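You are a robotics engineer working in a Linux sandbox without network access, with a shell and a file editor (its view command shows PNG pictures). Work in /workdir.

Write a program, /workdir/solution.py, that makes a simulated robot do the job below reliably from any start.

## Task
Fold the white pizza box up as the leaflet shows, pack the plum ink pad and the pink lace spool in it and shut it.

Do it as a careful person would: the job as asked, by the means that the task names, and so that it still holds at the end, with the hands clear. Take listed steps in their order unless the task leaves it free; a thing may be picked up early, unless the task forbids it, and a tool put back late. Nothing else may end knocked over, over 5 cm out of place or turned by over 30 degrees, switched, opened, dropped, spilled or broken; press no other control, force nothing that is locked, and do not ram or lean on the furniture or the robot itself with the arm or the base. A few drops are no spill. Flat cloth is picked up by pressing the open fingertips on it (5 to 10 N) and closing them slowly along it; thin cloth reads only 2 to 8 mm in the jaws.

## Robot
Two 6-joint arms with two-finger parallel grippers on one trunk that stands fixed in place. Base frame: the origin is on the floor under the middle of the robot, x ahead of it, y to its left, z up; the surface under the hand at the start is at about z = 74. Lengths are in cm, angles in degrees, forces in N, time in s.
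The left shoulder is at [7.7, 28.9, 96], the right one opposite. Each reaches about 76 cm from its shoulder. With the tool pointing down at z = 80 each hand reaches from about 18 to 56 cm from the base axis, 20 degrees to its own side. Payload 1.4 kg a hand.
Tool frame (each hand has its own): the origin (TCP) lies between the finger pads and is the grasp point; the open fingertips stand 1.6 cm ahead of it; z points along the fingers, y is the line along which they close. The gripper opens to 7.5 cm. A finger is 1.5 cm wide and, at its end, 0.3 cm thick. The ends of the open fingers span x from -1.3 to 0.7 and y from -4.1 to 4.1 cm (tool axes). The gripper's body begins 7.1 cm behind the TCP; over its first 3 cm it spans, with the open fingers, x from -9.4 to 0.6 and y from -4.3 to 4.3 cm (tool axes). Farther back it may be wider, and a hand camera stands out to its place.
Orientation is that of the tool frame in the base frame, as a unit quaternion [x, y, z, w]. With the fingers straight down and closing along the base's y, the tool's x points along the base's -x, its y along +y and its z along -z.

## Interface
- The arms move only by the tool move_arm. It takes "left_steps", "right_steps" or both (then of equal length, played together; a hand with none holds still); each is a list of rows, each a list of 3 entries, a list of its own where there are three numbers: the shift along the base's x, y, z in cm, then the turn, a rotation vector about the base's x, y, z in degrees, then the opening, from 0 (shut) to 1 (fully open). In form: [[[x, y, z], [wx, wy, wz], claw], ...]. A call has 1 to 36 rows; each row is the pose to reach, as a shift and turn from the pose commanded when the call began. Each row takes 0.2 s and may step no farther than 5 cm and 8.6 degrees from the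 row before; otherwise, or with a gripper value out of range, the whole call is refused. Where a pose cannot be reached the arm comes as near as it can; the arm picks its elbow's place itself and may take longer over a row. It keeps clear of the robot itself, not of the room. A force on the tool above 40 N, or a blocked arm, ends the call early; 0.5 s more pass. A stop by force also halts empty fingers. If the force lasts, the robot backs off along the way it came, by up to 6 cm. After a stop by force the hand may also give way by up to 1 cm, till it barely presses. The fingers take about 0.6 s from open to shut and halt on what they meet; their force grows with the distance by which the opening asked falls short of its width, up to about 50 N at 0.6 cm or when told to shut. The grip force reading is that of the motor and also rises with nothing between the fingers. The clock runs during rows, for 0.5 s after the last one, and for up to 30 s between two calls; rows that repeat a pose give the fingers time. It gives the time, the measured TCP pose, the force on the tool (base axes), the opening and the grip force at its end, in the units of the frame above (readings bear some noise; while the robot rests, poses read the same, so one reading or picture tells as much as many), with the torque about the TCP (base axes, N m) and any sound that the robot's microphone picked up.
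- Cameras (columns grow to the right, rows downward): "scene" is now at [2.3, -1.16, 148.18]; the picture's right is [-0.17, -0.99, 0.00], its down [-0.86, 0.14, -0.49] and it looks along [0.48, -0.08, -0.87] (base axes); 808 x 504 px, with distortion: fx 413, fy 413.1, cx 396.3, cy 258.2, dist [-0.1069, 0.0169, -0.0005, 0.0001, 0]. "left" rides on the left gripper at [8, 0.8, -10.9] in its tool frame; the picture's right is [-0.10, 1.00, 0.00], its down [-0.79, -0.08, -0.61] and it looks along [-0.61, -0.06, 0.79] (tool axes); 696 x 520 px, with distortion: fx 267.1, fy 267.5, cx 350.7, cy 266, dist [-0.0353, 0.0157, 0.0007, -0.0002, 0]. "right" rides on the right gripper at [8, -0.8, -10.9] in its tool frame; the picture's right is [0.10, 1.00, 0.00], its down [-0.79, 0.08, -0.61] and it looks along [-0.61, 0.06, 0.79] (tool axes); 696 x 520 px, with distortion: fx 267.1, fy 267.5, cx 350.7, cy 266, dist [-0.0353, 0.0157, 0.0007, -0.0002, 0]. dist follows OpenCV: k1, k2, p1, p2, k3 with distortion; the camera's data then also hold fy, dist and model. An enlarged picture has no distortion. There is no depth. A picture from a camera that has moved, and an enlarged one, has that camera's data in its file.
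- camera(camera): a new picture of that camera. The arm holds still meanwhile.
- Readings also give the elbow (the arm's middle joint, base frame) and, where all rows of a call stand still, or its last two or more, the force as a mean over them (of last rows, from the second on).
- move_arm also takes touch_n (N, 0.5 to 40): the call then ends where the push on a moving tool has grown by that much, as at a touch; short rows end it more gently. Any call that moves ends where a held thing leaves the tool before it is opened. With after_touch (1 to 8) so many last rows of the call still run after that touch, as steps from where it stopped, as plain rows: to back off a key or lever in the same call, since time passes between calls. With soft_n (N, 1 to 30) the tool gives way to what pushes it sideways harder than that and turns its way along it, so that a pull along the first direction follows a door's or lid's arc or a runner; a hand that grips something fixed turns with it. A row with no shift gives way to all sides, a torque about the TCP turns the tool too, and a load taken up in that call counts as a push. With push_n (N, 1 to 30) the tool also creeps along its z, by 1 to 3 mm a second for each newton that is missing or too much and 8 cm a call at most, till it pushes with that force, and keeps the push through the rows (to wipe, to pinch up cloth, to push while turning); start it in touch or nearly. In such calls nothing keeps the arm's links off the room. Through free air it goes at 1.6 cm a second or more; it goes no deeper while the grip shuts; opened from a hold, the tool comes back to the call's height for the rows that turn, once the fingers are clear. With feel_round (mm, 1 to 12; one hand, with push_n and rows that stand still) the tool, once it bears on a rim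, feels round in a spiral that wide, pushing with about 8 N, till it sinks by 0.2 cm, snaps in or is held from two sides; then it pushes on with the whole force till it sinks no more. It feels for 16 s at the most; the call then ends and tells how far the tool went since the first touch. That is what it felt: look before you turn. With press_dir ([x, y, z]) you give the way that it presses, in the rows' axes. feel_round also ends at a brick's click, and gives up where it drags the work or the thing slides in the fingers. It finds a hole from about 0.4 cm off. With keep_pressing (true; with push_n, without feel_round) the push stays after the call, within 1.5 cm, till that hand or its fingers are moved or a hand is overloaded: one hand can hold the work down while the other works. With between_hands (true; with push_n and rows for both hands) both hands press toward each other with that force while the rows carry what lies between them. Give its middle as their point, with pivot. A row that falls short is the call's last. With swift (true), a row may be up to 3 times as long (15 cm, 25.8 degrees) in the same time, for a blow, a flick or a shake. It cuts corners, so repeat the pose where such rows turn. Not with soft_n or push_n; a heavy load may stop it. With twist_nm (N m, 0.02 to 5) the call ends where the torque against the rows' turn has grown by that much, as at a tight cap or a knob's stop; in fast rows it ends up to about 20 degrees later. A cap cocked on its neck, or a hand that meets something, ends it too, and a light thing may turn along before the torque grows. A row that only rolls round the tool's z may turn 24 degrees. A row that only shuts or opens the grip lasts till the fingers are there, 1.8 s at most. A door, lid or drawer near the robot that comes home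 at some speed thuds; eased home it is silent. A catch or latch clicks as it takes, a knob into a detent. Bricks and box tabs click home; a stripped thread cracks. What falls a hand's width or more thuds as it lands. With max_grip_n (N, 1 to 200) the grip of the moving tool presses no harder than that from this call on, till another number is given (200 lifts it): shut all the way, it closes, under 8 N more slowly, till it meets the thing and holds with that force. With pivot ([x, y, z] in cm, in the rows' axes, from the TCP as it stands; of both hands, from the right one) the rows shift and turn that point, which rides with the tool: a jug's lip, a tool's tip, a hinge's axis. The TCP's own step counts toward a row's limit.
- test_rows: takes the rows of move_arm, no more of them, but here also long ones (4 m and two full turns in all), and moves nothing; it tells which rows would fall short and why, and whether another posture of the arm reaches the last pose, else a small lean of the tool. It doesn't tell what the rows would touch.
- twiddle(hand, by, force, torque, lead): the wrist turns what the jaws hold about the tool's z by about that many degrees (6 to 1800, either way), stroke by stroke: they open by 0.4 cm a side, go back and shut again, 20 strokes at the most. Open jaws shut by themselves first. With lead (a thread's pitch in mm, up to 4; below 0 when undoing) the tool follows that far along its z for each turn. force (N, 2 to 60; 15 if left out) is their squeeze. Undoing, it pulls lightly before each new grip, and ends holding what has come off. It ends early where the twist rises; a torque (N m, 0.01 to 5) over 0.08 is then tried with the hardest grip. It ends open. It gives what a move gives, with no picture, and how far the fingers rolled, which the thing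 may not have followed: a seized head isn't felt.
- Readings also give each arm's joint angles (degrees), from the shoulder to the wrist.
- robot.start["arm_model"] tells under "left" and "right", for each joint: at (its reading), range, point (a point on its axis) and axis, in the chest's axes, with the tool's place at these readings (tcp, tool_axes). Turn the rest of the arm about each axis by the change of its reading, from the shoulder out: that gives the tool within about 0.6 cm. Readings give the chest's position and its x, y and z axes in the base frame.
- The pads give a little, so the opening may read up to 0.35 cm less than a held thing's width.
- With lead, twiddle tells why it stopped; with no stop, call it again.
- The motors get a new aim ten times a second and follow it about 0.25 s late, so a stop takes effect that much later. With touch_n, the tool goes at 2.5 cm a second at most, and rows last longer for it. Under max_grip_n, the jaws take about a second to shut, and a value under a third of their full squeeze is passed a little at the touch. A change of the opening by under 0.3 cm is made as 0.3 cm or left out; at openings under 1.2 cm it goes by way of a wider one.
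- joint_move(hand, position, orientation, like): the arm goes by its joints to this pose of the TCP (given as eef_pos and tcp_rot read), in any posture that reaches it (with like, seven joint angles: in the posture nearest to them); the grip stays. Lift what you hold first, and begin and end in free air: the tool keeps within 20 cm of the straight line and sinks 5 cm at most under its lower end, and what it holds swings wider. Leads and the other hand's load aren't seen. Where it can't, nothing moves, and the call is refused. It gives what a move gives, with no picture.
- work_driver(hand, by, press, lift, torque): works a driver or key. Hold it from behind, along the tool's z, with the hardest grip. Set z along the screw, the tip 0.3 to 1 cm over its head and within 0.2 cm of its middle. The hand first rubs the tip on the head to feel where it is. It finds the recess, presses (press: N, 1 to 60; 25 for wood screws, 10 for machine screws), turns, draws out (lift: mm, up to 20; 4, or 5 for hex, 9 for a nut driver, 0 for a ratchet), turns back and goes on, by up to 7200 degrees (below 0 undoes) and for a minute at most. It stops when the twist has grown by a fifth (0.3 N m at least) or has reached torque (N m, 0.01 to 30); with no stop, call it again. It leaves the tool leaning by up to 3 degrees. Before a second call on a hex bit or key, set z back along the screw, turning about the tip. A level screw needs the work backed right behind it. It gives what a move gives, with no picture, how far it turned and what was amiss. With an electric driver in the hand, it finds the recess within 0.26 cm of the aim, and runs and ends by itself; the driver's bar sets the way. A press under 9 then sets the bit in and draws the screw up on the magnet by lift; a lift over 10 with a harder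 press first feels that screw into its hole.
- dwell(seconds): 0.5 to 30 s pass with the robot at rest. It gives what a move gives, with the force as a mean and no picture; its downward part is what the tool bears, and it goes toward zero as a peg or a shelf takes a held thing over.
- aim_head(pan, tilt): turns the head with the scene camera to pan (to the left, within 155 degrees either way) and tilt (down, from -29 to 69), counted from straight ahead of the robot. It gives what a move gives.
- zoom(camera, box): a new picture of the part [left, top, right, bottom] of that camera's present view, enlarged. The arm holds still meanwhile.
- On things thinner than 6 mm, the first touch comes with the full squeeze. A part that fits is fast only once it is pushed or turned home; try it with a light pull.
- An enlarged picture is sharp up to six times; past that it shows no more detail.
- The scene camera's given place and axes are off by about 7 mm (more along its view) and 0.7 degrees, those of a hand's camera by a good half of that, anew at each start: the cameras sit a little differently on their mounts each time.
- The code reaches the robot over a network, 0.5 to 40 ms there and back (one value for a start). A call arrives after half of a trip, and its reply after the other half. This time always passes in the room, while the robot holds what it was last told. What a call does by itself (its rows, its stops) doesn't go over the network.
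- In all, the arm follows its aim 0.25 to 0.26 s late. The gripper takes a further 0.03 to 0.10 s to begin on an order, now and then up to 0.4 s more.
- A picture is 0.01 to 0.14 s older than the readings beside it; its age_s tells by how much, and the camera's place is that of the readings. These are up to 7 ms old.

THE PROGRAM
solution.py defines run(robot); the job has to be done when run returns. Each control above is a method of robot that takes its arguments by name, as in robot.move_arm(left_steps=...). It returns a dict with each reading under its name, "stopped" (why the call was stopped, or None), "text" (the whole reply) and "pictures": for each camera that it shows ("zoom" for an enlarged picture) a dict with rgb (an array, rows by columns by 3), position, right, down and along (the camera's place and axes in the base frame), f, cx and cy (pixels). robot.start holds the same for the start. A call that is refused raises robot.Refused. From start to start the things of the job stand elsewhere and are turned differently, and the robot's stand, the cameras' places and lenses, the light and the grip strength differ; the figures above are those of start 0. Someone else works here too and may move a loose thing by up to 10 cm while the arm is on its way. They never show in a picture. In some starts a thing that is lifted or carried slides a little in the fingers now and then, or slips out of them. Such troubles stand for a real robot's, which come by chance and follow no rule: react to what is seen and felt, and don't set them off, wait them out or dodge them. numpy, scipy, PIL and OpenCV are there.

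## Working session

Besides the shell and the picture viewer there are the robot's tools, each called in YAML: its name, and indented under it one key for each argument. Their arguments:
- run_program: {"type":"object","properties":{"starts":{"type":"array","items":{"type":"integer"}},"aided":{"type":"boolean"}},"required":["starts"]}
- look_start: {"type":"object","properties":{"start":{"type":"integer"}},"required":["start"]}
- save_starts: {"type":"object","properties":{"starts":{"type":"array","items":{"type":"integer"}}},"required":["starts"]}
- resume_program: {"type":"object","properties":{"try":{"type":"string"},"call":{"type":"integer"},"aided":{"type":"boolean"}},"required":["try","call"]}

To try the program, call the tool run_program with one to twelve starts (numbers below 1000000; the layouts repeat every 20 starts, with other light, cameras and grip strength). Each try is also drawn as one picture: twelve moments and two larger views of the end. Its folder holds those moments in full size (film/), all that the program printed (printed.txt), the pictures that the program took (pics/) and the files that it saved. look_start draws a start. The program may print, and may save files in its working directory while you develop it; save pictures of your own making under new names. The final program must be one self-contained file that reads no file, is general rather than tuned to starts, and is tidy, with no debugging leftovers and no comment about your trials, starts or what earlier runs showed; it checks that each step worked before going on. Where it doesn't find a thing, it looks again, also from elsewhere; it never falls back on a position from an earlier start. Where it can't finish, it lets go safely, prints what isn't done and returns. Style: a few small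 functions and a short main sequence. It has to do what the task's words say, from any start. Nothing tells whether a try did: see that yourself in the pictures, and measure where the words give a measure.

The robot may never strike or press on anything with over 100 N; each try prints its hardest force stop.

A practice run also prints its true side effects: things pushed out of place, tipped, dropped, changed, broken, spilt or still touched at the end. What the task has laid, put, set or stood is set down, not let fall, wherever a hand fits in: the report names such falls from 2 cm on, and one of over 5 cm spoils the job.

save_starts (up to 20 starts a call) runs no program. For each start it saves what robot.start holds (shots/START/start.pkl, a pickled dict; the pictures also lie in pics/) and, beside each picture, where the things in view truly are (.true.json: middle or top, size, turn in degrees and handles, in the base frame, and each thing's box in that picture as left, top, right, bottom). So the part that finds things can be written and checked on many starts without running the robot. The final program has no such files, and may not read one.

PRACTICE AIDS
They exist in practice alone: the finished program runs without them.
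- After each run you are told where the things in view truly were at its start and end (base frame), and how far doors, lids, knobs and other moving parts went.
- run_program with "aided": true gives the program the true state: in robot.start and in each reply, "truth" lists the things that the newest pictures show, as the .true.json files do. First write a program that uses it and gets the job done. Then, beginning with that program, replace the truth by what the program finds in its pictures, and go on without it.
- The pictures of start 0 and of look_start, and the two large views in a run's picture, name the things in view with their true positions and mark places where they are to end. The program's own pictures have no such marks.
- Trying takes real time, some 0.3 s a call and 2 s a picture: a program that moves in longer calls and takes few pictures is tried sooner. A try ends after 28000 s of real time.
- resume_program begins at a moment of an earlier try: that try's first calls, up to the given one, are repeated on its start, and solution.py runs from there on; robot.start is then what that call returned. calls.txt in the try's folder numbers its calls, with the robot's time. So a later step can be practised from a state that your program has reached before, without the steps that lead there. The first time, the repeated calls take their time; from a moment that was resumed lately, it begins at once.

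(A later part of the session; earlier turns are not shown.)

```bash
cd /workdir && cat src/a_geometry.py && sed -n 50,200p src/d_survey.py
```

```text
"""Folds a flat pizza box blank, packs an ink pad and a lace spool in it and shuts it.

Lengths are in cm, angles in degrees, forces in N. The box frame has its origin under the middle
of the box's floor, u away from the robot, v toward the front wall (the robot's left) and w up.
"""
import copy
import math
import re
from collections import Counter, namedtuple
from contextlib import suppress
from functools import partial

import cv2
import numpy as np
from scipy.ndimage import binary_fill_holes, map_coordinates
from scipy.optimize import least_squares, minimize
from scipy.spatial.distance import cdist
from scipy.spatial.transform import Rotation

TABLE = 74.0
CARD = 0.28
X, Y, UP = np.eye(3)


class Unfinished(Exception):
    """A step of the job cannot be done."""


# ---------------------------------------------------------------- geometry

def cs(angle):
    return math.cos(math.radians(angle)), math.sin(math.radians(angle))


def unit(vector):
    return np.asarray(vector, float) / np.linalg.norm(vector)


def turn(vector):
    """Rotation matrix of a rotation vector in degrees."""
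    return cv2.Rodrigues(np.radians(np.asarray(vector, float)))[0]


def turn_of(R):
    skew = np.array([R[2, 1] - R[1, 2], R[0, 2] - R[2, 0], R[1, 0] - R[0, 1]]) / 2
    sine = math.hypot(*skew)
    return skew * math.degrees(math.atan2(sine, (np.trace(R) - 1) / 2)) / max(sine, 1e-12)


def box_at(x, y, yaw):
    """The box frame of a box that lies at this place on the table."""
    return np.array([x, y, TABLE]), turn(yaw * UP)


def place_of(box):
    return np.array([box[0][0], box[0][1], math.degrees(math.atan2(box[1][1, 0], box[1][0, 0]))])


def cut_pattern():
    """The blank's panels: name -> (parent, point on the crease, crease axis, outline lying flat)."""
    def mirrored(half):
        return half + [(-u, v) for u, v in half[::-1]]

    panels = {
        "floor": (None, (0, 0), X, mirrored([(8.65, -7.9), (8.65, 7.9)])),
        "front": ("floor", (0, 7.9), X, mirrored([(8.75, 7.9), (8.75, 12.72)])),
        "top": ("front", (0, 12.72), X, mirrored([(8.38, 12.72), (8.35, 13.4)])),
        "inner": ("top", (0, 13.4), X, mirrored([(8.35, 13.4), (8.08, 17.95), (6.5, 17.95), (6.3, 18.25),
                                                 (3.2, 18.25), (3.0, 17.95)])),
        "back": ("floor", (0, -7.9), -X, mirrored([(8.65, -12.7), (8.65, -7.9)])),
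        "lid": ("back", (0, -12.7), -X, mirrored([(8.22, -27.47), (8.22, -12.7)])),
        "flap": ("lid", (0, -27.5), -X, mirrored([(6.55, -31.38), (7.7, -27.5)])),
    }
    wall = [(8.65, -7.58), (13.45, -7.58), (13.45, 7.58), (8.65, 7.58)]
    front_ear = [(8.95, 7.58), (13.25, 7.58), (13.25, 11.6), (12.3, 13.53), (8.95, 13.53)]
    back_ear = [(8.95, -13.03), (12.27, -13.03), (13.25, -11.1), (13.25, -7.58), (8.95, -7.58)]
    wing = [(8.22, -26.62), (12.15, -25.2), (12.15, -17.6), (11.0, -15.4), (9.8, -14.0), (8.9, -13.4), (8.22, -13.3)]
    for s, side in SIDE.items():
        for name, parent, point, axis, outline in (
                (side, "floor", (s * 8.65, 0), -s * Y, wall),
                (side + " front ear", side, (0, 7.58), X, front_ear),
                (side + " back ear", side, (0, -7.58), -X, back_ear),
                (side + " wing", "lid", (s * 8.2, 0), -s * Y, wing)):
            panels[name] = (parent, point, axis, [(s * u, v) for u, v in outline][::s])
    return panels


SIDE = {1: "far", -1: "near"}
PANELS = cut_pattern()


def folded(angles):
    """Rotation and shift that take each flat panel to its place in the box frame."""
    placed = {None: (np.eye(3), CARD / 2 * UP)}
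    for name, (parent, point, axis, _) in PANELS.items():
        R, p = turn(axis * angles.get(name, 0.0)), np.array([*point, 0.0])
        placed[name] = (placed[parent][0] @ R, placed[parent][0] @ (p - R @ p) + placed[parent][1])
    del placed[None]
    return placed


def corners(box, angles):
    points = [np.array(PANELS[name][3]) @ R[:, :2].T + t for name, (R, t) in folded(angles).items()]
    return np.vstack(points) @ box[1].T + box[0]


# ---------------------------------------------------------------- the arms

HANDS = ("left", "right")
SIGN = {"left": 1, "right": -1}
OTHER = {"left": "right", "right": "left"}
DOWN = np.diag([-1.0, 1.0, -1.0])
LIMITS = np.array([[-148, 173], [-88, 118], [22, 169], [-88, 88], [2, 178], [-118, 118]], float)
BENT = 42                                            # with the elbow straighter, its friction reads as a great force
WRIST_TO_TCP = np.array([4.4, 0.0, 16.63])
TIP = np.array([0.62, 0.0, 1.52])                    # a fingertip's corner on the camera's side
HEEL = np.array([-1.0, 0.0, 1.52])                   # its other corner
PALM = np.array([-9.4, 0.0, -6.0])                   # the edge of the plate that the fingers stand on
SERVO = np.array([330, 345, 360, 14, 12, 10])        # N m / rad; this give shows in the readings
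FLEX = np.array([1600, 2100, 1100, 105, 115, 100])   # N m / rad; this give does not
OPEN = 7.5

# Spheres (frame, x, y, z, radius); the frames are the tool's, the wrist's and the forearm's.
ARM_SPHERES = np.array([
    [0, -8.9, 3.2, -8.8, 0.5], [0, -8.9, -3.2, -8.8, 0.5], [0, -1.1, 3.2, -7.5, 0.7], [0, -1.1, -3.2, -7.5, 0.7],
    [0, -4.5, 1.8, -14.1, 1.7], [0, -4.5, -1.8, -14.1, 1.7], [0, 8.0, 0.0, -11.6, 1.8], [1, 7.7, 1.6, -1.2, 1.9],
    [1, 0.0, 0.3, 1.1, 3.7], [1, 6.6, -0.1, -0.1, 3.3], [2, 1.2, 1.9, 0.7, 3.1], [2, 1.0, -0.2, -0.8, 4.7],
    [2, -5.3, 0.6, 0.1, 4.3], [2, -15.3, -2.7, -1.2, 3.6]])
FINGER_SPHERES = np.array([
    [0, 0.0, 0.6, 1.1, 0.6], [0, -2.8, 1.0, -2.3, 0.8], [0, -0.2, 2.4, -4.6, 0.6], [0, -9.2, 2.1, -5.9, 0.6], [0, -5.5, 2.3, -4.3, 0.6]])
TRUNK_CORNER = np.array([16.2, 85.5])                # x and z of the trunk's front top edge

Links = namedtuple("Links", "p R frames points axes")


def links(hand, q):
    """Forward kinematics."""
    s = SIGN[hand]
    foot, base = np.array([6, 30 * s, 96.0]), turn(-s * q[0] * UP)
    fore, pitch = base @ turn((q[1] + q[2] - 90) * Y), base @ turn((q[1] + q[2] + q[3] - 180) * Y)
    shoulder = foot + 2 * base[:, 0]
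    elbow = shoulder + base @ turn(q[1] * Y) @ [0, 0, 26.4]
    knuckle = elbow + fore @ [24.5, 0, 6.0]
    wrist = knuckle - 7.4 * pitch[:, 2]
    yawed = pitch @ turn(s * (q[4] - 90) * X)
    R = yawed @ turn(s * q[5] * UP) @ DOWN
    p = wrist + R @ WRIST_TO_TCP
    return Links(p, R, ((p, R), (wrist, pitch), (knuckle, fore)), (foot, shoulder, elbow, knuckle, wrist, wrist),
                 (-s * UP, base[:, 1], base[:, 1], base[:, 1], s * pitch[:, 0], s * yawed[:, 2]))


def joints(hand, p, R):
    """Inverse kinematics; beyond its reach the arm is stretched out."""
    s = SIGN[hand]
    w = p - R @ WRIST_TO_TCP - [6, 30 * s, 96]
    heading = math.degrees(math.atan2(w[1], w[0]))
    M = turn(-heading * UP) @ R @ DOWN
    pitch = math.atan2(M[0, 2], M[2, 2])
    r, z = math.hypot(w[0], w[1]) - 2 + 7.4 * math.sin(pitch), w[2] + 7.4 * math.cos(pitch)
    upper, lower = 26.4, math.hypot(24.5, 6)
    d = min(max(math.hypot(r, z), 2.0), upper + lower - 1e-6)
    shoulder = math.atan2(r, z) - math.acos((upper**2 + d**2 - lower**2) / (2 * upper * d))
    elbow = math.pi - math.acos((upper**2 + lower**2 - d**2) / (2 * upper * lower)) + math.atan2(6, 24.5)
    return np.degrees([-s * math.radians(heading), shoulder, elbow, pitch + math.pi - shoulder - elbow,
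                       math.pi / 2 - s * math.asin(np.clip(M[1, 2], -1, 1)), s * math.atan2(M[1, 0], M[1, 1])])


def within_limits(q):
    """How far each joint is from its nearer end."""
    return np.minimum(q - LIMITS[:, 0], LIMITS[:, 1] - q)


def torques(hand, q, tip, force):
    """Joint torques that press the tool's point tip on something with this force."""
    arm = links(hand, q)
    return np.cross(arm.axes, arm.p + arm.R @ tip - np.array(arm.points)) @ force / 100


def spheres(hand, postures, opening):
    """Centres and radii of the spheres that make up the arm, in all these postures."""
    table = np.vstack([ARM_SPHERES, *((FINGER_SPHERES + [0, 0, opening / 2, 0, 0]) * [1, 1, side, 1, 1] for side in (1, -1))])
    arms = [links(hand, q) for q in postures]
    p, R = (np.array([[frame[part] for frame in arm.frames] for arm in arms])[:, table[:, 0].astype(int)] for part in (0, 1))
    return (p + (R @ table[:, 1:4, None])[..., 0]).reshape(-1, 3), np.tile(table[:, 4], len(postures))


def gap_between(a, b):
    return (cdist(a[0], b[0]) - a[1][:, None] - b[1]).min()


def attitude(azimuth, lean=0.0, tilt=0.0):
    """Tool pointing down with its camera toward azimuth, leaning that way and tilted sideways."""
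    return turn(azimuth * UP) @ turn(tilt * X) @ turn(lean * Y) @ np.diag([1.0, -1.0, -1.0])


def facing(azimuth, lean, tilt, toward):
    """Attitude with the gripper's body tilted toward a direction, and the finger on that side."""
    finger = int(np.sign(attitude(azimuth)[:, 1] @ toward))
    return attitude(azimuth, lean, finger * tilt), finger


class ArmModel:
    """Where the tool and its camera truly are, for a pose as the motors read it.

    The parameters are the foot's shift (3) and lean (2), the joints' offsets (6) and sag (4)
    and the camera's shift (3) and turn (3) on its mount.
    """
    MEAN = np.r_[np.zeros(4), -1.2, np.zeros(6), 0.25, 0.55, 0.9, -0.5, np.zeros(6)]
    SPREAD = np.r_[2, 2, 2, 0.7, 0.9, 2, 2, 2, 4, 3, 3, 0.15, 0.2, 0.2, 0.3, 0.35, 0.35, 0.35, 0.4, 0.4, 0.4]

    def __init__(self, hand):
        self.hand, self.x = hand, self.MEAN.copy()

    def tool(self, q, x=None):
        x = self.x if x is None else x
        wrist = -cs(q[1] + q[2] + q[3] - 180)[1]
        elbow = 0.7 * cs(q[1] + q[2] - 104)[0] + 0.3 * wrist
        sag = x[11:15] * [cs(q[1])[1] + elbow, elbow, wrist, cs(q[4] - 90)[1]]
        arm = links(self.hand, q + x[5:11] + np.r_[0, sag, 0])
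        foot, lean = np.array([6, 30 * SIGN[self.hand], 92.0]), turn([x[3], x[4], 0])
        return foot + x[:3] + lean @ (arm.p - foot), lean @ arm.R

    def order(self, way):
        """The pose to command so that the tool truly gets to this way point and presses as asked."""
        p, R = way.p, way.R
        for _ in range(3):
            got_p, got_R = self.tool(joints(self.hand, p, R))
            p, R = p + way.p - got_p, way.R @ got_R.T @ R
        q = joints(self.hand, p, R)
        give = np.degrees(torques(self.hand, q, way.tip, way.force) * (1 / SERVO + 1 / FLEX)) if way.force.any() else 0
        return links(self.hand, q + give)[:2]

    def mounted(self, cam, read, tool, x):
        p, R = read[1].T @ (cam.p - read[0]) + x[15:18], turn(x[18:]) @ read[1].T @ cam.R
        return cam.at(tool[0] + tool[1] @ p, tool[1] @ R)

    def camera(self, cam, read):
        return self.mounted(cam, read, self.tool(joints(self.hand, *read)), self.x)

    def learn(self, fingertips, views):
        """Fits the model to sights of the hand's own fingertips and of the flat blank."""
        def residuals(z):
            x = self.MEAN + z * self.SPREAD
            out = [z]
            for cam, read, points, pixels in fingertips:
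                out.append((self.mounted(cam, read, (np.zeros(3), np.eye(3)), x).pixels(points) - pixels).ravel() / 0.5)
            for cam, read, q, seen, centre, weight in views:
                now = self.mounted(cam, read, self.tool(q, x), x)
                R = now.R @ seen.R.T
                out.append(weight @ np.r_[now.p - centre - R @ (seen.p - centre), turn_of(R)])
            return np.concatenate(out)

        result = least_squares(residuals, (self.x - self.MEAN) / self.SPREAD, loss="soft_l1", f_scale=2.5, max_nfev=8)
        self.x = self.MEAN + result.x * self.SPREAD
        return result.fun[len(self.x):]


def sight_of_blank(cell, hand, cam, read, reaches):
    """What a picture from the hand tells of its camera's true place; None if the blank's rim is not found."""
    model, q = cell.model[hand], joints(hand, *read)
    centre = model.tool(q)[0]
    seen, firmness, hits = fit_flat(model.camera(cam, read), centre, cell.box, reaches, reaches[0] / 12, reaches[0] / 6)
    spread = np.linalg.inv(firmness + 1e-3 * np.eye(6)) + np.diag(np.repeat([0.08, 0.12], 3) ** 2)
    return (cam, read, q, seen, centre, np.linalg.cholesky(np.linalg.inv(spread)).T) if hits > 40 else None


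def calibrate(cell, hand):
    """Learns how far the arm's readings are off by looking at the flat blank from several sides."""
    model, s = cell.model[hand], SIGN[hand]
    middle = np.array([np.clip(cell.box[0][0], 37, 44), cell.box[0][1] / 2 - 3 + 3 * (s > 0), 0])
    pictures, fingertips, sights = [], [], []
    for x, y, w, azimuth, lean, tilt in VIEWS:
        way = cell.in_reach(hand, way_in(WORLD, middle + (x, s * y, w), attitude(s * azimuth, lean, s * tilt), OPEN))
        with suppress(Stopped):
            cell.go(hand, cell.swing(hand, way) + [way] * 2, cm=4.5, deg=8.4)
        cam, read = Camera(cell.call("camera", camera=hand)["pictures"][hand]), cell.read(hand)
        pictures.append((cam, read))
        tips = finger_corners(cam, read, cell.width(hand))
        fingertips += [(cam, read, *tips)] if tips else []
        sights += filter(None, [sight_of_blank(cell, hand, cam, read, (50, 30, 16, 8, 4, 2)[min(2 * len(sights), 2):])])
        model.learn(fingertips, sights)
    cell.park(hand)
    sights = list(filter(None, (sight_of_blank(cell, hand, cam, read, (8, 4, 2)) for cam, read in pictures)))
    misfit = model.learn(fingertips, sights)
    return cell.look() < 0.3 and len(sights) > len(VIEWS) // 2 and np.median(abs(misfit)) < 1.5
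```

run_program:
  starts: [9000,9004,9005,9006,9012,9013,9018,9019,51234,61877,73516,88402]

```text
start 9000: the program ran to its end; ended at 1097 s after 438 calls; force stops 0; side effects: none; picture: runs/139_start9000/film.png
truly, at the start (base frame, cm): white pizza box middle [41.7, 3.4, 74.1], turned -176.0 degrees; plum ink pad middle [51.4, 29.0, 74.8], turned -57.0 degrees; white pizza box inside top [41.7, 3.2, 74.3], turned -176.0 degrees; pink lace spool middle [51.1, -40.3, 74.9], turned -86.0 degrees; white pizza box right lid wing middle [33.2, -17.7, 74.1], turned to 0.0 degrees (shut 90.0, open 0.0); white pizza box lid middle [43.2, -16.7, 74.1], turned to 0.0 degrees (shut 90.0, open 0.0); white pizza box right back ear middle [31.4, -7.7, 74.1], turned to 0.0 degrees (shut 90.0, open 0.0); white pizza box lid flap middle [43.9, -26.0, 74.1], turned to 0.0 degrees (shut 90.0, open 0.0); white pizza box back wall middle [42.5, -6.9, 74.1], turned to -0.0 degrees (shut 90.0, open 0.0); white pizza box right front ear middle [29.9, 13.0, 74.1], turned to -0.0 degrees (shut 90.0, open 0.0); white pizza box left lid wing middle [53.2, -16.2, 74.1], turned to 0.0 degrees (shut 90.0, open 0.0); white pizza box right side middle [30.6, 2.6, 74.1], turned to 0.0 degrees (shut 90.0, open 0.0); white pizza box left back ear middle [53.5, -6.0, 74.1], turned to 0.0 degrees (shut 90.0, open 0.0); white pizza box front wall middle [40.9, 13.7, 74.1], turned to -0.0 degrees (shut 90.0, open 0.0); white pizza box wall top middle [40.7, 16.4, 74.1], turned to -0.0 degrees (shut 90.0, open 0.0); white pizza box inner wall middle [40.5, 19.1, 74.1], turned to 0.0 degrees (shut 90.0, open 0.0)
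truly, at the end (base frame, cm): white pizza box middle [44.7, 5.3, 74.1], turned -178.0 degrees; plum ink pad middle [47.2, 7.5, 75.1], turned -89.0 degrees; white pizza box wall top middle [44.5, 12.9, 79.0], turned to 87.2 degrees (shut 90.0, open 0.0); white pizza box front wall middle [44.5, 13.3, 76.6], turned to 89.4 degrees (shut 90.0, open 0.0); white pizza box inner wall middle [44.5, 12.6, 76.6], turned to 91.9 degrees (shut 90.0, open 0.0); white pizza box lid flap middle [44.5, 12.1, 76.3], turned to 84.7 degrees (shut 90.0, open 0.0); white pizza box right side middle [36.1, 5.1, 76.6], turned to 91.4 degrees (shut 90.0, open 0.0); white pizza box right lid wing middle [36.6, 4.6, 76.8], turned to 92.0 degrees (shut 90.0, open 0.0); white pizza box lid middle [44.7, 4.6, 78.6], turned to 95.0 degrees (shut 90.0, open 0.0); pink t-shirt middle [66.5, 50.7, 76.2], its own corners (two of the hem, then the upper outer ends) [[68.8, 45.6, 74.3], [65.9, 51.1, 74.2], [72.7, 53.9, 74.1], [55.0, 46.3, 74.1]], the middle of its top edge [63.0, 55.2, 74.2], 22% lying open
truly, parts that move: white pizza box right lid wing turns from 90 (shut) to 0 (open) degrees: 0 at the start, 0 to 155.2 on the way, 92 at the end; white pizza box lid turns from 90 (shut) to 0 (open) degrees: 0 at the start, -0.4 to 95 on the way, 95 at the end; white pizza box right back ear turns from 90 (shut) to 0 (open) degrees: 0 at the start, -73 to 152.1 on the way, 90.1 at the end; white pizza box lid flap turns from 90 (shut) to 0 (open) degrees: 0 at the start, -9.7 to 104.1 on the way, 84.7 at the end; white pizza box back wall turns from 90 (shut) to 0 (open) degrees: -0 at the start, -1.7 to 90.6 on the way, 87.5 at the end; white pizza box right front ear turns from 90 (shut) to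 0 (open) degrees: -0 at the start, -73.1 to 152.4 on the way, 89.6 at the end; white pizza box left lid wing turns from 90 (shut) to 0 (open) degrees: 0 at the start, 0 to 152.5 on the way, 90.4 at the end; white pizza box right side turns from 90 (shut) to 0 (open) degrees: 0 at the start, 0 to 159.1 on the way, 91.4 at the end

start 9004: the program ran to its end; ended at 1144 s after 463 calls; force stops 0; side effects: none; picture: runs/139_start9004/film.png
truly, at the start (base frame, cm): white pizza box middle [42.4, -6.3, 74.1], turned -180.0 degrees; plum ink pad middle [50.5, 22.3, 74.8], turned -97.0 degrees; white pizza box inside top [42.4, -6.5, 74.3], turned -180.0 degrees; pink lace spool middle [53.0, -41.4, 74.9], turned -101.0 degrees; white pizza box lid flap middle [42.5, -35.8, 74.1], turned to 0.0 degrees (shut 90.0, open 0.0); white pizza box right lid wing middle [32.4, -26.8, 74.1], turned to 0.0 degrees (shut 90.0, open 0.0); white pizza box lid middle [42.5, -26.5, 74.1], turned to 0.0 degrees (shut 90.0, open 0.0); white pizza box left lid wing middle [52.5, -26.7, 74.1], turned to 0.0 degrees (shut 90.0, open 0.0)
truly, at the end (base frame, cm): white pizza box middle [45.0, 5.9, 74.1], turned -173.0 degrees; plum ink pad middle [47.3, 8.3, 75.1], turned -83.0 degrees; white pizza box wall top middle [44.1, 13.4, 79.0], turned to 88.5 degrees (shut 90.0, open 0.0); white pizza box front wall middle [44.1, 13.7, 76.6], turned to 89.5 degrees (shut 90.0, open 0.0); white pizza box inner wall middle [44.2, 13.1, 76.6], turned to 91.6 degrees (shut 90.0, open 0.0); white pizza box lid flap middle [44.2, 12.6, 76.3], turned to 83.6 degrees (shut 90.0, open 0.0); white pizza box right side middle [36.5, 4.8, 76.6], turned to 91.3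 degrees (shut 90.0, open 0.0); pink t-shirt middle [66.5, 45.7, 76.2], its own corners (two of the hem, then the upper outer ends) [[68.8, 40.6, 74.3], [65.9, 46.1, 74.2], [72.7, 48.9, 74.1], [55.0, 41.3, 74.1]], the middle of its top edge [63.0, 50.2, 74.2], 22% lying open; white pizza box right lid wing middle [37.0, 4.4, 76.8], turned to 91.7 degrees (shut 90.0, open 0.0); white pizza box lid middle [45.1, 5.2, 78.6], turned to 95.0 degrees (shut 90.0, open 0.0)
truly, parts that move: white pizza box lid flap turns from 90 (shut) to 0 (open) degrees: 0 at the start, -10.8 to 102.8 on the way, 83.6 at the end; white pizza box right lid wing turns from 90 (shut) to 0 (open) degrees: 0 at the start, 0 to 155 on the way, 91.7 at the end; white pizza box lid turns from 90 (shut) to 0 (open) degrees: 0 at the start, -0.3 to 95 on the way, 95 at the end; white pizza box left lid wing turns from 90 (shut) to 0 (open) degrees: 0 at the start, 0 to 153.6 on the way, 90.9 at the end; white pizza box right back ear turns from 90 (shut) to 0 (open) degrees: 0 at the start, -75 to 151.9 on the way, 90 at the end; white pizza box back wall turns from 90 (shut) to 0 (open) degrees: -0 at the start, -1.8 to 90.6 on the way, 87.5 at the end; white pizza box inner wall turns from 90 (shut) to 0 (open) degrees: 0 at the start, 0 to 107.5 on the way, 91.6 at the end; white pizza box left back ear turns from 90 (shut) to 0 (open) degrees: 0 at the start, -74.8 to 152.6 on the way, 90 at the end

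start 9005: the program ran to its end; ended at 1179 s after 469 calls; force stops 0; side effects: none; picture: runs/139_start9005/film.png
truly, at the start (base frame, cm): white pizza box middle [45.8, 4.9, 74.1], turned -164.0 degrees; plum ink pad middle [49.7, 37.6, 74.8], turned -108.0 degrees; white pizza box inside top [45.8, 4.7, 74.3], turned -164.0 degrees; pink lace spool middle [46.2, -35.1, 74.9], turned -99.0 degrees; white pizza box right front ear middle [32.3, 12.0, 74.1], turned to -0.0 degrees (shut 90.0, open 0.0); white pizza box right lid wing middle [41.6, -17.5, 74.1], turned to 0.0 degrees (shut 90.0, open 0.0); white pizza box wall top middle [42.3, 17.5, 74.1], turned to -0.0 degrees (shut 90.0, open 0.0); white pizza box inner wall middle [41.6, 20.1, 74.1], turned to 0.0 degrees (shut 90.0, open 0.0); white pizza box front wall middle [43.0, 14.8, 74.1], turned to -0.0 degrees (shut 90.0, open 0.0); white pizza box right back ear middle [37.9, -8.0, 74.1], turned to 0.0 degrees (shut 90.0, open 0.0); white pizza box right side middle [35.1, 1.9, 74.1], turned to 0.0 degrees (shut 90.0, open 0.0); white pizza box lid middle [51.2, -14.5, 74.1], turned to 0.0 degrees (shut 90.0, open 0.0); white pizza box back wall middle [48.6, -5.1, 74.1], turned to -0.0 degrees (shut 90.0, open 0.0); white pizza box left front ear middle [53.6, 17.9, 74.1], turned to -0.0 degrees (shut 90.0, open 0.0); white pizza box lid flap middle [53.7, -23.5, 74.1], turned to 0.0 degrees (shut 90.0, open 0.0); white pizza box left side middle [56.5, 7.8, 74.1], turned to 0.0 degrees (shut 90.0, open 0.0)
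truly, at the end (base frame, cm): white pizza box middle [45.1, 5.2, 74.1], turned -175.0 degrees; plum ink pad middle [47.4, 7.3, 75.1], turned 95.0 degrees; white pizza box wall top middle [44.5, 12.8, 79.0], turned to 87.2 degrees (shut 90.0, open 0.0); white pizza box front wall middle [44.5, 13.1, 76.6], turned to 89.4 degrees (shut 90.0, open 0.0); white pizza box inner wall middle [44.5, 12.4, 76.6], turned to 91.9 degrees (shut 90.0, open 0.0); white pizza box lid flap middle [44.5, 11.9, 76.3], turned to 84.7 degrees (shut 90.0, open 0.0); white pizza box right side middle [36.5, 4.5, 76.6], turned to 91.4 degrees (shut 90.0, open 0.0); white pizza box right lid wing middle [37.0, 4.0, 76.8], turned to 92.4 degrees (shut 90.0, open 0.0); pink t-shirt middle [66.5, 55.7, 76.2], its own corners (two of the hem, then the upper outer ends) [[68.8, 50.6, 74.3], [65.9, 56.1, 74.2], [72.7, 58.9, 74.1], [55.0, 51.3, 74.1]], the middle of its top edge [63.0, 60.2, 74.2], 22% lying open; white pizza box lid middle [45.2, 4.5, 78.6], turned to 95.0 degrees (shut 90.0, open 0.0)
truly, parts that move: white pizza box right front ear turns from 90 (shut) to 0 (open) degrees: -0 at the start, -72.9 to 152.7 on the way, 89.6 at the end; white pizza box right lid wing turns from 90 (shut) to 0 (open) degrees: 0 at the start, 0 to 155.2 on the way, 92.4 at the end; white pizza box wall top turns from 90 (shut) to 0 (open) degrees: -0 at the start, -0.1 to 88.9 on the way, 87.2 at the end; white pizza box inner wall turns from 90 (shut) to 0 (open) degrees: 0 at the start, 0 to 107.4 on the way, 91.9 at the end; white pizza box front wall turns from 90 (shut) to 0 (open) degrees: -0 at the start, -0.4 to 91.5 on the way, 89.4 at the end; white pizza box right back ear turns from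 90 (shut) to 0 (open) degrees: 0 at the start, -72.9 to 151.9 on the way, 89.5 at the end; white pizza box right side turns from 90 (shut) to 0 (open) degrees: 0 at the start, 0 to 159.1 on the way, 91.4 at the end; white pizza box lid turns from 90 (shut) to 0 (open) degrees: 0 at the start, -0.4 to 95 on the way, 95 at the end

start 9006: the program ran to its end; ended at 1123 s after 447 calls; force stops 0; side effects: none; picture: runs/139_start9006/film.png
truly, at the start (base frame, cm): white pizza box middle [51.2, 12.3, 74.1], turned -169.0 degrees; plum ink pad middle [57.1, 42.5, 74.8], turned -116.0 degrees; white pizza box inside top [51.2, 12.2, 74.3], turned -169.0 degrees; pink lace spool middle [50.6, -30.6, 74.9], turned -113.0 degrees; white pizza box inner wall middle [48.1, 27.8, 74.1], turned to 0.0 degrees (shut 90.0, open 0.0); white pizza box wall top middle [48.6, 25.2, 74.1], turned to -0.0 degrees (shut 90.0, open 0.0); white pizza box right front ear middle [38.3, 20.5, 74.1], turned to -0.0 degrees (shut 90.0, open 0.0); white pizza box lid flap middle [56.9, -16.6, 74.1], turned to 0.0 degrees (shut 90.0, open 0.0); white pizza box front wall middle [49.1, 22.5, 74.1], turned to -0.0 degrees (shut 90.0, open 0.0); white pizza box right lid wing middle [45.3, -9.7, 74.1], turned to 0.0 degrees (shut 90.0, open 0.0)
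truly, at the end (base frame, cm): white pizza box middle [42.0, 5.3, 74.1], turned -176.0 degrees; plum ink pad middle [44.7, 8.3, 75.1], turned 96.0 degrees; white pizza box wall top middle [41.5, 12.9, 79.0], turned to 88.5 degrees (shut 90.0, open 0.0); white pizza box right front ear middle [35.7, 12.5, 76.6], turned to 89.6 degrees (shut 90.0, open 0.0); white pizza box front wall middle [41.4, 13.2, 76.6], turned to 89.4 degrees (shut 90.0, open 0.0); white pizza box inner wall middle [41.5, 12.5, 76.6], turned to 90.7 degrees (shut 90.0, open 0.0); white pizza box lid flap middle [41.5, 12.1, 76.4], turned to 84.9 degrees (shut 90.0, open 0.0); white pizza box right side middle [33.3, 4.7, 76.6], turned to 90.0 degrees (shut 90.0, open 0.0); white pizza box right lid wing middle [33.9, 4.3, 76.8], turned to 92.4 degrees (shut 90.0, open 0.0); white pizza box lid middle [42.0, 4.6, 78.6], turned to 94.8 degrees (shut 90.0, open 0.0)
truly, parts that move: white pizza box inner wall turns from 90 (shut) to 0 (open) degrees: 0 at the start, 0 to 107.7 on the way, 90.7 at the end; white pizza box wall top turns from 90 (shut) to 0 (open) degrees: -0 at the start, -0.1 to 97.7 on the way, 88.5 at the end; white pizza box right front ear turns from 90 (shut) to 0 (open) degrees: -0 at the start, -51.3 to 152.8 on the way, 89.6 at the end; white pizza box lid flap turns from 90 (shut) to 0 (open) degrees: 0 at the start, -9.2 to 119.1 on the way, 84.9 at the end; white pizza box front wall turns from 90 (shut) to 0 (open) degrees: -0 at the start, -0.2 to 91.4 on the way, 89.4 at the end; white pizza box right lid wing turns from 90 (shut) to 0 (open) degrees: 0 at the start, 0 to 155.2 on the way, 92.4 at the end; white pizza box right side turns from 90 (shut) to 0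 (open) degrees: 0 at the start, 0 to 152.4 on the way, 90 at the end; white pizza box left front ear turns from 90 (shut) to 0 (open) degrees: -0 at the start, -72.9 to 152.9 on the way, 89.6 at the end

start 9012: the program ran to its end; ended at 1158 s after 464 calls; force stops 0; side effects: none; picture: runs/139_start9012/film.png
truly, at the start (base frame, cm): white pizza box middle [43.2, 2.0, 74.1], turned -172.0 degrees; plum ink pad middle [53.0, 27.7, 74.8], turned -77.0 degrees; white pizza box inside top [43.2, 1.9, 74.3], turned -172.0 degrees; pink lace spool middle [51.9, -35.7, 74.9], turned -102.0 degrees; white pizza box lid flap middle [47.4, -27.1, 74.1], turned to 0.0 degrees (shut 90.0, open 0.0); white pizza box inner wall middle [41.0, 17.6, 74.1], turned to 0.0 degrees (shut 90.0, open 0.0); white pizza box right lid wing middle [36.1, -19.6, 74.1], turned to 0.0 degrees (shut 90.0, open 0.0); white pizza box wall top middle [41.4, 15.0, 74.1], turned to -0.0 degrees (shut 90.0, open 0.0); white pizza box right front ear middle [30.8, 10.9, 74.1], turned to -0.0 degrees (shut 90.0, open 0.0); white pizza box front wall middle [41.7, 12.3, 74.1], turned to -0.0 degrees (shut 90.0, open 0.0); white pizza box lid middle [46.0, -17.9, 74.1], turned to 0.0 degrees (shut 90.0, open 0.0); pink t-shirt middle [66.5, 50.7, 76.2], its own corners (two of the hem, then the upper outer ends) [[68.8, 45.6, 74.3], [65.9, 51.1, 74.2], [72.7, 53.9, 74.1], [55.0, 46.3, 74.1]], the middle of its top edge [63.0, 55.2, 74.2], 22% lying open
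truly, at the end (base frame, cm): white pizza box middle [45.1, 5.8, 74.1], turned -178.0 degrees; plum ink pad middle [47.7, 8.2, 75.1], turned -88.0 degrees; white pizza box wall top middle [44.8, 13.4, 79.0], turned to 88.5 degrees (shut 90.0, open 0.0); white pizza box front wall middle [44.8, 13.8, 76.6], turned to 89.4 degrees (shut 90.0, open 0.0); white pizza box inner wall middle [44.8, 13.0, 76.6], turned to 90.7 degrees (shut 90.0, open 0.0); white pizza box lid flap middle [44.8, 12.6, 76.4], turned to 85.0 degrees (shut 90.0, open 0.0); white pizza box right side middle [36.5, 5.5, 76.6], turned to 91.2 degrees (shut 90.0, open 0.0); white pizza box right lid wing middle [37.0, 5.1, 76.8], turned to 92.1 degrees (shut 90.0, open 0.0); pink t-shirt middle [66.5, 50.7, 76.2], its own corners (two of the hem, then the upper outer ends) [[68.8, 45.6, 74.3], [65.9, 51.1, 74.2], [72.7, 53.9, 74.1], [55.0, 46.3, 74.1]], the middle of its top edge [63.0, 55.2, 74.2], 22% lying open; white pizza box lid middle [45.1, 5.1, 78.7], turned to 94.6 degrees (shut 90.0, open 0.0)
truly, parts that move: white pizza box lid flap turns from 90 (shut) to 0 (open) degrees: 0 at the start, -9.2 to 106.9 on the way, 85 at the end; white pizza box inner wall turns from 90 (shut) to 0 (open) degrees: 0 at the start, 0 to 107.5 on the way, 90.7 at the end; white pizza box right lid wing turns from 90 (shut) to 0 (open) degrees: 0 at the start, 0 to 154.8 on the way, 92.1 at the end; white pizza box wall top turns from 90 (shut) to 0 (open) degrees: -0 at the start, -0.1 to 90.4 on the way, 88.5 at the end; white pizza box right front ear turns from 90 (shut) to 0 (open) degrees: -0 at the start, -71.8 to 152.2 on the way, 89.6 at the end; white pizza box front wall turns from 90 (shut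) to 0 (open) degrees: -0 at the start, -2.1 to 91.4 on the way, 89.4 at the end; white pizza box lid turns from 90 (shut) to 0 (open) degrees: 0 at the start, -1.1 to 94.6 on the way, 94.6 at the end; white pizza box right back ear turns from 90 (shut) to 0 (open) degrees: 0 at the start, -71.7 to 151.9 on the way, 90.1 at the end
Broke off an attempt to move the plum ink pad out of the way: the plum ink pad is not in the fingers

start 9013: the program ran to its end; ended at 1110 s after 436 calls; force stops 0; side effects: none; picture: runs/139_start9013/film.png
truly, at the start (base frame, cm): white pizza box middle [42.5, -7.5, 74.1], turned -163.0 degrees; plum ink pad middle [46.6, 20.8, 74.8], turned -114.0 degrees; white pizza box inside top [42.6, -7.7, 74.3], turned -163.0 degrees; pink lace spool middle [49.4, -49.7, 74.9], turned -99.0 degrees; white pizza box right back ear middle [34.9, -20.5, 74.1], turned to 0.0 degrees (shut 90.0, open 0.0); white pizza box right front ear middle [29.0, -0.6, 74.1], turned to -0.0 degrees (shut 90.0, open 0.0); white pizza box right lid wing middle [38.8, -29.9, 74.1], turned to 0.0 degrees (shut 90.0, open 0.0); white pizza box inner wall middle [38.0, 7.6, 74.1], turned to 0.0 degrees (shut 90.0, open 0.0); white pizza box wall top middle [38.8, 5.0, 74.1], turned to -0.0 degrees (shut 90.0, open 0.0); white pizza box right side middle [31.9, -10.7, 74.1], turned to 0.0 degrees (shut 90.0, open 0.0); white pizza box front wall middle [39.6, 2.4, 74.1], turned to -0.0 degrees (shut 90.0, open 0.0); white pizza box back wall middle [45.5, -17.4, 74.1], turned to -0.0 degrees (shut 90.0, open 0.0); white pizza box lid middle [48.3, -26.8, 74.1], turned to 0.0 degrees (shut 90.0, open 0.0); white pizza box lid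 flap middle [51.0, -35.7, 74.1], turned to 0.0 degrees (shut 90.0, open 0.0); white pizza box left front ear middle [50.1, 5.7, 74.1], turned to -0.0 degrees (shut 90.0, open 0.0); white pizza box left back ear middle [56.1, -14.2, 74.1], turned to 0.0 degrees (shut 90.0, open 0.0)
truly, at the end (base frame, cm): white pizza box middle [44.2, 5.5, 74.1], turned -174.0 degrees; plum ink pad middle [46.7, 7.7, 75.1], turned -84.0 degrees; white pizza box wall top middle [43.4, 13.0, 79.0], turned to 87.9 degrees (shut 90.0, open 0.0); white pizza box front wall middle [43.4, 13.4, 76.6], turned to 89.4 degrees (shut 90.0, open 0.0); white pizza box inner wall middle [43.5, 12.7, 76.6], turned to 91.5 degrees (shut 90.0, open 0.0); white pizza box lid flap middle [43.5, 12.2, 76.3], turned to 84.3 degrees (shut 90.0, open 0.0); white pizza box right side middle [35.6, 4.6, 76.6], turned to 91.4 degrees (shut 90.0, open 0.0); white pizza box right lid wing middle [36.1, 4.2, 76.8], turned to 91.4 degrees (shut 90.0, open 0.0); pink t-shirt middle [66.5, 40.7, 76.2], its own corners (two of the hem, then the upper outer ends) [[68.8, 35.6, 74.3], [65.9, 41.1, 74.2], [72.7, 43.9, 74.1], [55.0, 36.3, 74.1]], the middle of its top edge [63.0, 45.2, 74.2], 22% lying open; white pizza box lid middle [44.2, 4.8, 78.6], turned to 95.0 degrees (shut 90.0, open 0.0)
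truly, parts that move: white pizza box right back ear turns from 90 (shut) to 0 (open) degrees: 0 at the start, -69.4 to 151.9 on the way, 90.1 at the end; white pizza box right front ear turns from 90 (shut) to 0 (open) degrees: -0 at the start, -69.4 to 152.4 on the way, 89.6 at the end; white pizza box right lid wing turns from 90 (shut) to 0 (open) degrees: 0 at the start, 0 to 154.8 on the way, 91.4 at the end; white pizza box inner wall turns from 90 (shut) to 0 (open) degrees: 0 at the start, 0 to 105.4 on the way, 91.5 at the end; white pizza box wall top turns from 90 (shut) to 0 (open) degrees: -0 at the start, -0.1 to 89.3 on the way, 87.9 at the end; white pizza box right side turns from 90 (shut) to 0 (open) degrees: 0 at the start, 0 to 158 on the way, 91.4 at the end; white pizza box front wall turns from 90 (shut) to 0 (open) degrees: -0 at the start, -2.4 to 91.5 on the way, 89.4 at the end; white pizza box back wall turns from 90 (shut) to 0 (open) degrees: -0 at the start, -2 to 90.6 on the way, 87.5 at the end

start 9018: the program ran to its end; ended at 1222 s after 488 calls; force stops 0; side effects: none; picture: runs/139_start9018/film.png
truly, at the start (base frame, cm): white pizza box middle [35.9, 5.8, 74.1], turned 157.0 degrees; plum ink pad middle [40.7, 32.2, 74.8], turned -90.0 degrees; white pizza box inside top [35.9, 5.7, 74.3], turned 157.0 degrees; pink lace spool middle [37.0, -38.0, 74.9], turned -86.0 degrees; white pizza box lid middle [28.2, -12.8, 74.1], turned to -0.0 degrees (shut 90.0, open 0.0); white pizza box left lid wing middle [37.3, -16.9, 74.1], turned to 0.0 degrees (shut 90.0, open 0.0); white pizza box lid flap middle [24.6, -21.4, 74.1], turned to 0.0 degrees (shut 90.0, open 0.0); white pizza box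 back wall middle [32.0, -3.7, 74.1], turned to -0.0 degrees (shut 90.0, open 0.0); white pizza box right lid wing middle [18.8, -9.2, 74.1], turned to 0.0 degrees (shut 90.0, open 0.0); white pizza box right side middle [25.7, 10.1, 74.1], turned to 0.0 degrees (shut 90.0, open 0.0); white pizza box left back ear middle [42.2, -7.9, 74.1], turned to 0.0 degrees (shut 90.0, open 0.0); white pizza box right back ear middle [21.8, 0.6, 74.1], turned to 0.0 degrees (shut 90.0, open 0.0); white pizza box right front ear middle [29.8, 19.8, 74.1], turned to -0.0 degrees (shut 90.0, open 0.0); white pizza box front wall middle [39.9, 15.3, 74.1], turned to -0.0 degrees (shut 90.0, open 0.0); white pizza box wall top middle [41.0, 17.9, 74.1], turned to -0.0 degrees (shut 90.0, open 0.0); white pizza box left side middle [46.1, 1.6, 74.1], turned to 0.0 degrees (shut 90.0, open 0.0)
truly, at the end (base frame, cm): white pizza box middle [43.7, 5.6, 74.1], turned -179.0 degrees; plum ink pad middle [46.2, 7.8, 75.1], turned 90.0 degrees; pink t-shirt middle [56.5, 50.7, 76.2], its own corners (two of the hem, then the upper outer ends) [[58.8, 45.6, 74.3], [55.9, 51.1, 74.2], [62.7, 53.9, 74.1], [45.0, 46.3, 74.1]], the middle of its top edge [53.0, 55.2, 74.2], 22% lying open; white pizza box wall top middle [43.6, 13.2, 79.0], turned to 89.2 degrees (shut 90.0, open 0.0); white pizza box front wall middle [43.6, 13.5, 76.6], turned to 89.4 degrees (shut 90.0, open 0.0); white pizza box inner wall middle [43.6, 12.8, 76.6], turned to 90.1 degrees (shut 90.0, open 0.0); white pizza box lid flap middle [43.6, 12.3, 76.4], turned to 84.8 degrees (shut 90.0, open 0.0); white pizza box right side middle [35.1, 5.5, 76.6], turned to 91.2 degrees (shut 90.0, open 0.0); white pizza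 box right lid wing middle [35.6, 5.0, 76.8], turned to 92.6 degrees (shut 90.0, open 0.0); white pizza box lid middle [43.7, 4.9, 78.6], turned to 94.8 degrees (shut 90.0, open 0.0)
truly, parts that move: white pizza box lid turns from 90 (shut) to 0 (open) degrees: -0 at the start, -1.1 to 94.8 on the way, 94.8 at the end; white pizza box left lid wing turns from 90 (shut) to 0 (open) degrees: 0 at the start, 0 to 154.2 on the way, 92 at the end; white pizza box lid flap turns from 90 (shut) to 0 (open) degrees: 0 at the start, -7.9 to 111.6 on the way, 84.8 at the end; white pizza box back wall turns from 90 (shut) to 0 (open) degrees: -0 at the start, -0.4 to 90.5 on the way, 87.5 at the end; white pizza box right lid wing turns from 90 (shut) to 0 (open) degrees: 0 at the start, 0 to 155.4 on the way, 92.6 at the end; white pizza box right side turns from 90 (shut) to 0 (open) degrees: 0 at the start, 0 to 153.6 on the way, 91.2 at the end; white pizza box left back ear turns from 90 (shut) to 0 (open) degrees: 0 at the start, -68 to 152.6 on the way, 90.1 at the end; white pizza box right back ear turns from 90 (shut) to 0 (open) degrees: 0 at the start, -55 to 152.1 on the way, 90.1 at the end
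Broke off an attempt to stand the near side up: out of reach, approached as far as the arm can: row 27 (row 27: the arm would meet the robot's body; short by 2.5 cm and 0.0 degrees)

start 9019: the program ran to its end; ended at 1249 s after 484 calls; force stops 0; side effects: none; picture: runs/139_start9019/film.png
truly, at the start (base frame, cm): white pizza box middle [35.8, -14.7, 74.1], turned 164.0 degrees; plum ink pad middle [44.8, 18.7, 74.8], turned -110.0 degrees; white pizza box inside top [35.8, -14.9, 74.3], turned 164.0 degrees; pink lace spool middle [45.4, -48.9, 74.9], turned -109.0 degrees; white pizza box right front ear middle [28.1, -1.6, 74.1], turned to -0.0 degrees (shut 90.0, open 0.0); white pizza box inner wall middle [40.1, 0.4, 74.1], turned to -0.0 degrees (shut 90.0, open 0.0); white pizza box wall top middle [39.4, -2.1, 74.1], turned to -0.0 degrees (shut 90.0, open 0.0); white pizza box front wall middle [38.6, -4.8, 74.1], turned to -0.0 degrees (shut 90.0, open 0.0); white pizza box right side middle [25.2, -11.7, 74.1], turned to -0.0 degrees (shut 90.0, open 0.0); white pizza box lid flap middle [27.7, -43.0, 74.1], turned to 0.0 degrees (shut 90.0, open 0.0); white pizza box left front ear middle [49.3, -7.7, 74.1], turned to -0.0 degrees (shut 90.0, open 0.0); white pizza box right back ear middle [22.4, -21.5, 74.1], turned to 0.0 degrees (shut 90.0, open 0.0); white pizza box lid middle [30.3, -34.1, 74.1], turned to -0.0 degrees (shut 90.0, open 0.0); white pizza box left lid wing middle [39.8, -37.1, 74.1], turned to 0.0 degrees (shut 90.0, open 0.0); white pizza box right lid wing middle [20.5, -31.6, 74.1], turned to 0.0 degrees (shut 90.0, open 0.0); white pizza box left side middle [46.4, -17.8, 74.1], turned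 to -0.0 degrees (shut 90.0, open 0.0)
truly, at the end (base frame, cm): white pizza box middle [43.1, 6.3, 74.1], turned 179.0 degrees; plum ink pad middle [45.7, 8.5, 75.1], turned -90.0 degrees; white pizza box wall top middle [43.1, 13.9, 79.0], turned to 87.2 degrees (shut 90.0, open 0.0); white pizza box front wall middle [43.1, 14.2, 76.6], turned to 89.4 degrees (shut 90.0, open 0.0); pink t-shirt middle [61.5, 40.7, 76.2], its own corners (two of the hem, then the upper outer ends) [[63.8, 35.6, 74.3], [60.9, 41.1, 74.2], [67.7, 43.9, 74.1], [50.0, 36.3, 74.1]], the middle of its top edge [58.0, 45.2, 74.2], 22% lying open; white pizza box inner wall middle [43.1, 13.5, 76.6], turned to 91.9 degrees (shut 90.0, open 0.0); white pizza box lid flap middle [43.1, 13.1, 76.3], turned to 84.7 degrees (shut 90.0, open 0.0); white pizza box right side middle [34.5, 6.4, 76.6], turned to 91.4 degrees (shut 90.0, open 0.0); white pizza box right lid wing middle [34.9, 5.9, 76.8], turned to 92.1 degrees (shut 90.0, open 0.0); white pizza box lid middle [43.1, 5.6, 78.6], turned to 95.0 degrees (shut 90.0, open 0.0)
truly, parts that move: white pizza box right front ear turns from 90 (shut) to 0 (open) degrees: -0 at the start, -65.2 to 152.5 on the way, 89.6 at the end; white pizza box inner wall turns from 90 (shut) to 0 (open) degrees: -0 at the start, -0 to 109.5 on the way, 91.9 at the end; white pizza box wall top turns from 90 (shut) to 0 (open) degrees: -0 at the start, -0.1 to 88.9 on the way, 87.2 at the end; white pizza box front wall turns from 90 (shut) to 0 (open) degrees: -0 at the start, -1.8 to 91.4 on the way, 89.4 at the end; white pizza box right side turns from 90 (shut) to 0 (open) degrees: -0 at the start, -0 to 156.6 on the way, 91.4 at the end;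 white pizza box lid flap turns from 90 (shut) to 0 (open) degrees: 0 at the start, -7.8 to 111.1 on the way, 84.7 at the end; white pizza box left front ear turns from 90 (shut) to 0 (open) degrees: -0 at the start, -73.9 to 152.9 on the way, 89.6 at the end; white pizza box right back ear turns from 90 (shut) to 0 (open) degrees: 0 at the start, -65.2 to 151.6 on the way, 90.1 at the end
Broke off an attempt to move the plum ink pad out of the way: the plum ink pad is not in the fingers

start 51234: the program ran to its end; ended at 1342 s after 551 calls; force stops 1, the hardest at 40 N; side effects: none; picture: runs/139_start51234/film.png
truly, at the start (base frame, cm): white pizza box middle [27.3, 3.4, 74.1], turned -162.0 degrees; plum ink pad middle [31.9, 35.3, 74.8], turned -51.0 degrees; white pizza box inside top [27.4, 3.2, 74.3], turned -162.0 degrees; pink lace spool middle [35.6, -35.8, 74.9], turned -87.0 degrees; white pizza box front wall middle [24.1, 13.2, 74.1], turned to -0.0 degrees (shut 90.0, open 0.0); white pizza box wall top middle [23.3, 15.8, 74.1], turned to -0.0 degrees (shut 90.0, open 0.0); white pizza box left front ear middle [34.6, 16.8, 74.1], turned to -0.0 degrees (shut 90.0, open 0.0); white pizza box inner wall middle [22.4, 18.4, 74.1], turned to 0.0 degrees (shut 90.0, open 0.0); white pizza box back wall middle [30.5, -6.4, 74.1], turned to -0.0 degrees (shut 90.0, open 0.0); white pizza box right back ear middle [20.0, -9.8, 74.1], turned to 0.0 degrees (shut 90.0, open 0.0); white pizza box lid middle [33.5, -15.7, 74.1], turned to 0.0 degrees (shut 90.0, open 0.0); white pizza box left side middle [37.8, 6.8, 74.1], turned to 0.0 degrees (shut 90.0, open 0.0); white pizza box right lid wing middle [24.1,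 -19.1, 74.1], turned to 0.0 degrees (shut 90.0, open 0.0); white pizza box right side middle [16.8, 0.0, 74.1], turned to 0.0 degrees (shut 90.0, open 0.0); white pizza box right front ear middle [13.6, 10.0, 74.1], turned to -0.0 degrees (shut 90.0, open 0.0); white pizza box left back ear middle [41.0, -2.9, 74.1], turned to 0.0 degrees (shut 90.0, open 0.0)
truly, at the end (base frame, cm): white pizza box middle [43.1, 6.7, 74.1], turned -180.0 degrees; plum ink pad middle [45.5, 8.7, 75.1], turned -90.0 degrees; pink t-shirt middle [51.5, 55.7, 76.2], its own corners (two of the hem, then the upper outer ends) [[53.8, 50.6, 74.3], [50.9, 56.1, 74.2], [57.7, 58.9, 74.1], [40.0, 51.3, 74.1]], the middle of its top edge [48.0, 60.2, 74.2], 22% lying open; white pizza box wall top middle [43.1, 14.3, 79.0], turned to 88.6 degrees (shut 90.0, open 0.0); white pizza box front wall middle [43.1, 14.6, 76.6], turned to 89.4 degrees (shut 90.0, open 0.0); white pizza box inner wall middle [43.1, 13.9, 76.6], turned to 90.6 degrees (shut 90.0, open 0.0); white pizza box lid flap middle [43.1, 13.5, 76.3], turned to 84.6 degrees (shut 90.0, open 0.0); white pizza box right side middle [34.5, 6.7, 76.6], turned to 90.6 degrees (shut 90.0, open 0.0); white pizza box right lid wing middle [35.0, 6.2, 76.8], turned to 92.8 degrees (shut 90.0, open 0.0); white pizza box lid middle [43.2, 6.0, 78.6], turned to 95.0 degrees (shut 90.0, open 0.0); white pizza box left side middle [51.8, 6.7, 76.6], turned to 90.7 degrees (shut 90.0, open 0.0); white pizza box left lid wing middle [51.3, 6.3, 76.8], turned to 91.7 degrees (shut 90.0, open 0.0)
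truly, parts that move: white pizza box front wall turns from 90 (shut) to 0 (open) degrees: -0 at the start, -0.2 to 91.6 on the way, 89.4 at the end; white pizza box wall top turns from 90 (shut) to 0 (open) degrees: -0 at the start, -0.1 to 98.5 on the way, 88.6 at the end; white pizza box left front ear turns from 90 (shut) to 0 (open) degrees: -0 at the start, -70.5 to 152.7 on the way, 89.6 at the end; white pizza box inner wall turns from 90 (shut) to 0 (open) degrees: 0 at the start, 0 to 110.2 on the way, 90.6 at the end; white pizza box back wall turns from 90 (shut) to 0 (open) degrees: -0 at the start, -0.7 to 90.6 on the way, 87.6 at the end; white pizza box right back ear turns from 90 (shut) to 0 (open) degrees: 0 at the start, -53.7 to 152 on the way, 90.1 at the end; white pizza box lid turns from 90 (shut) to 0 (open) degrees: 0 at the start, -1.1 to 95 on the way, 95 at the end; white pizza box left side turns from 90 (shut) to 0 (open) degrees: 0 at the start, 0 to 158.3 on the way, 90.7 at the end
Broke off an attempt to raise the front wall: stopped in row 11 (right hand): the force on the tool passed its limit at 40 N (the readings are from after the stop); the commanded pose is now the measured one

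start 61877: the program ran to its end; ended at 1140 s after 449 calls; force stops 0; side effects: none; picture: runs/139_start61877/film.png
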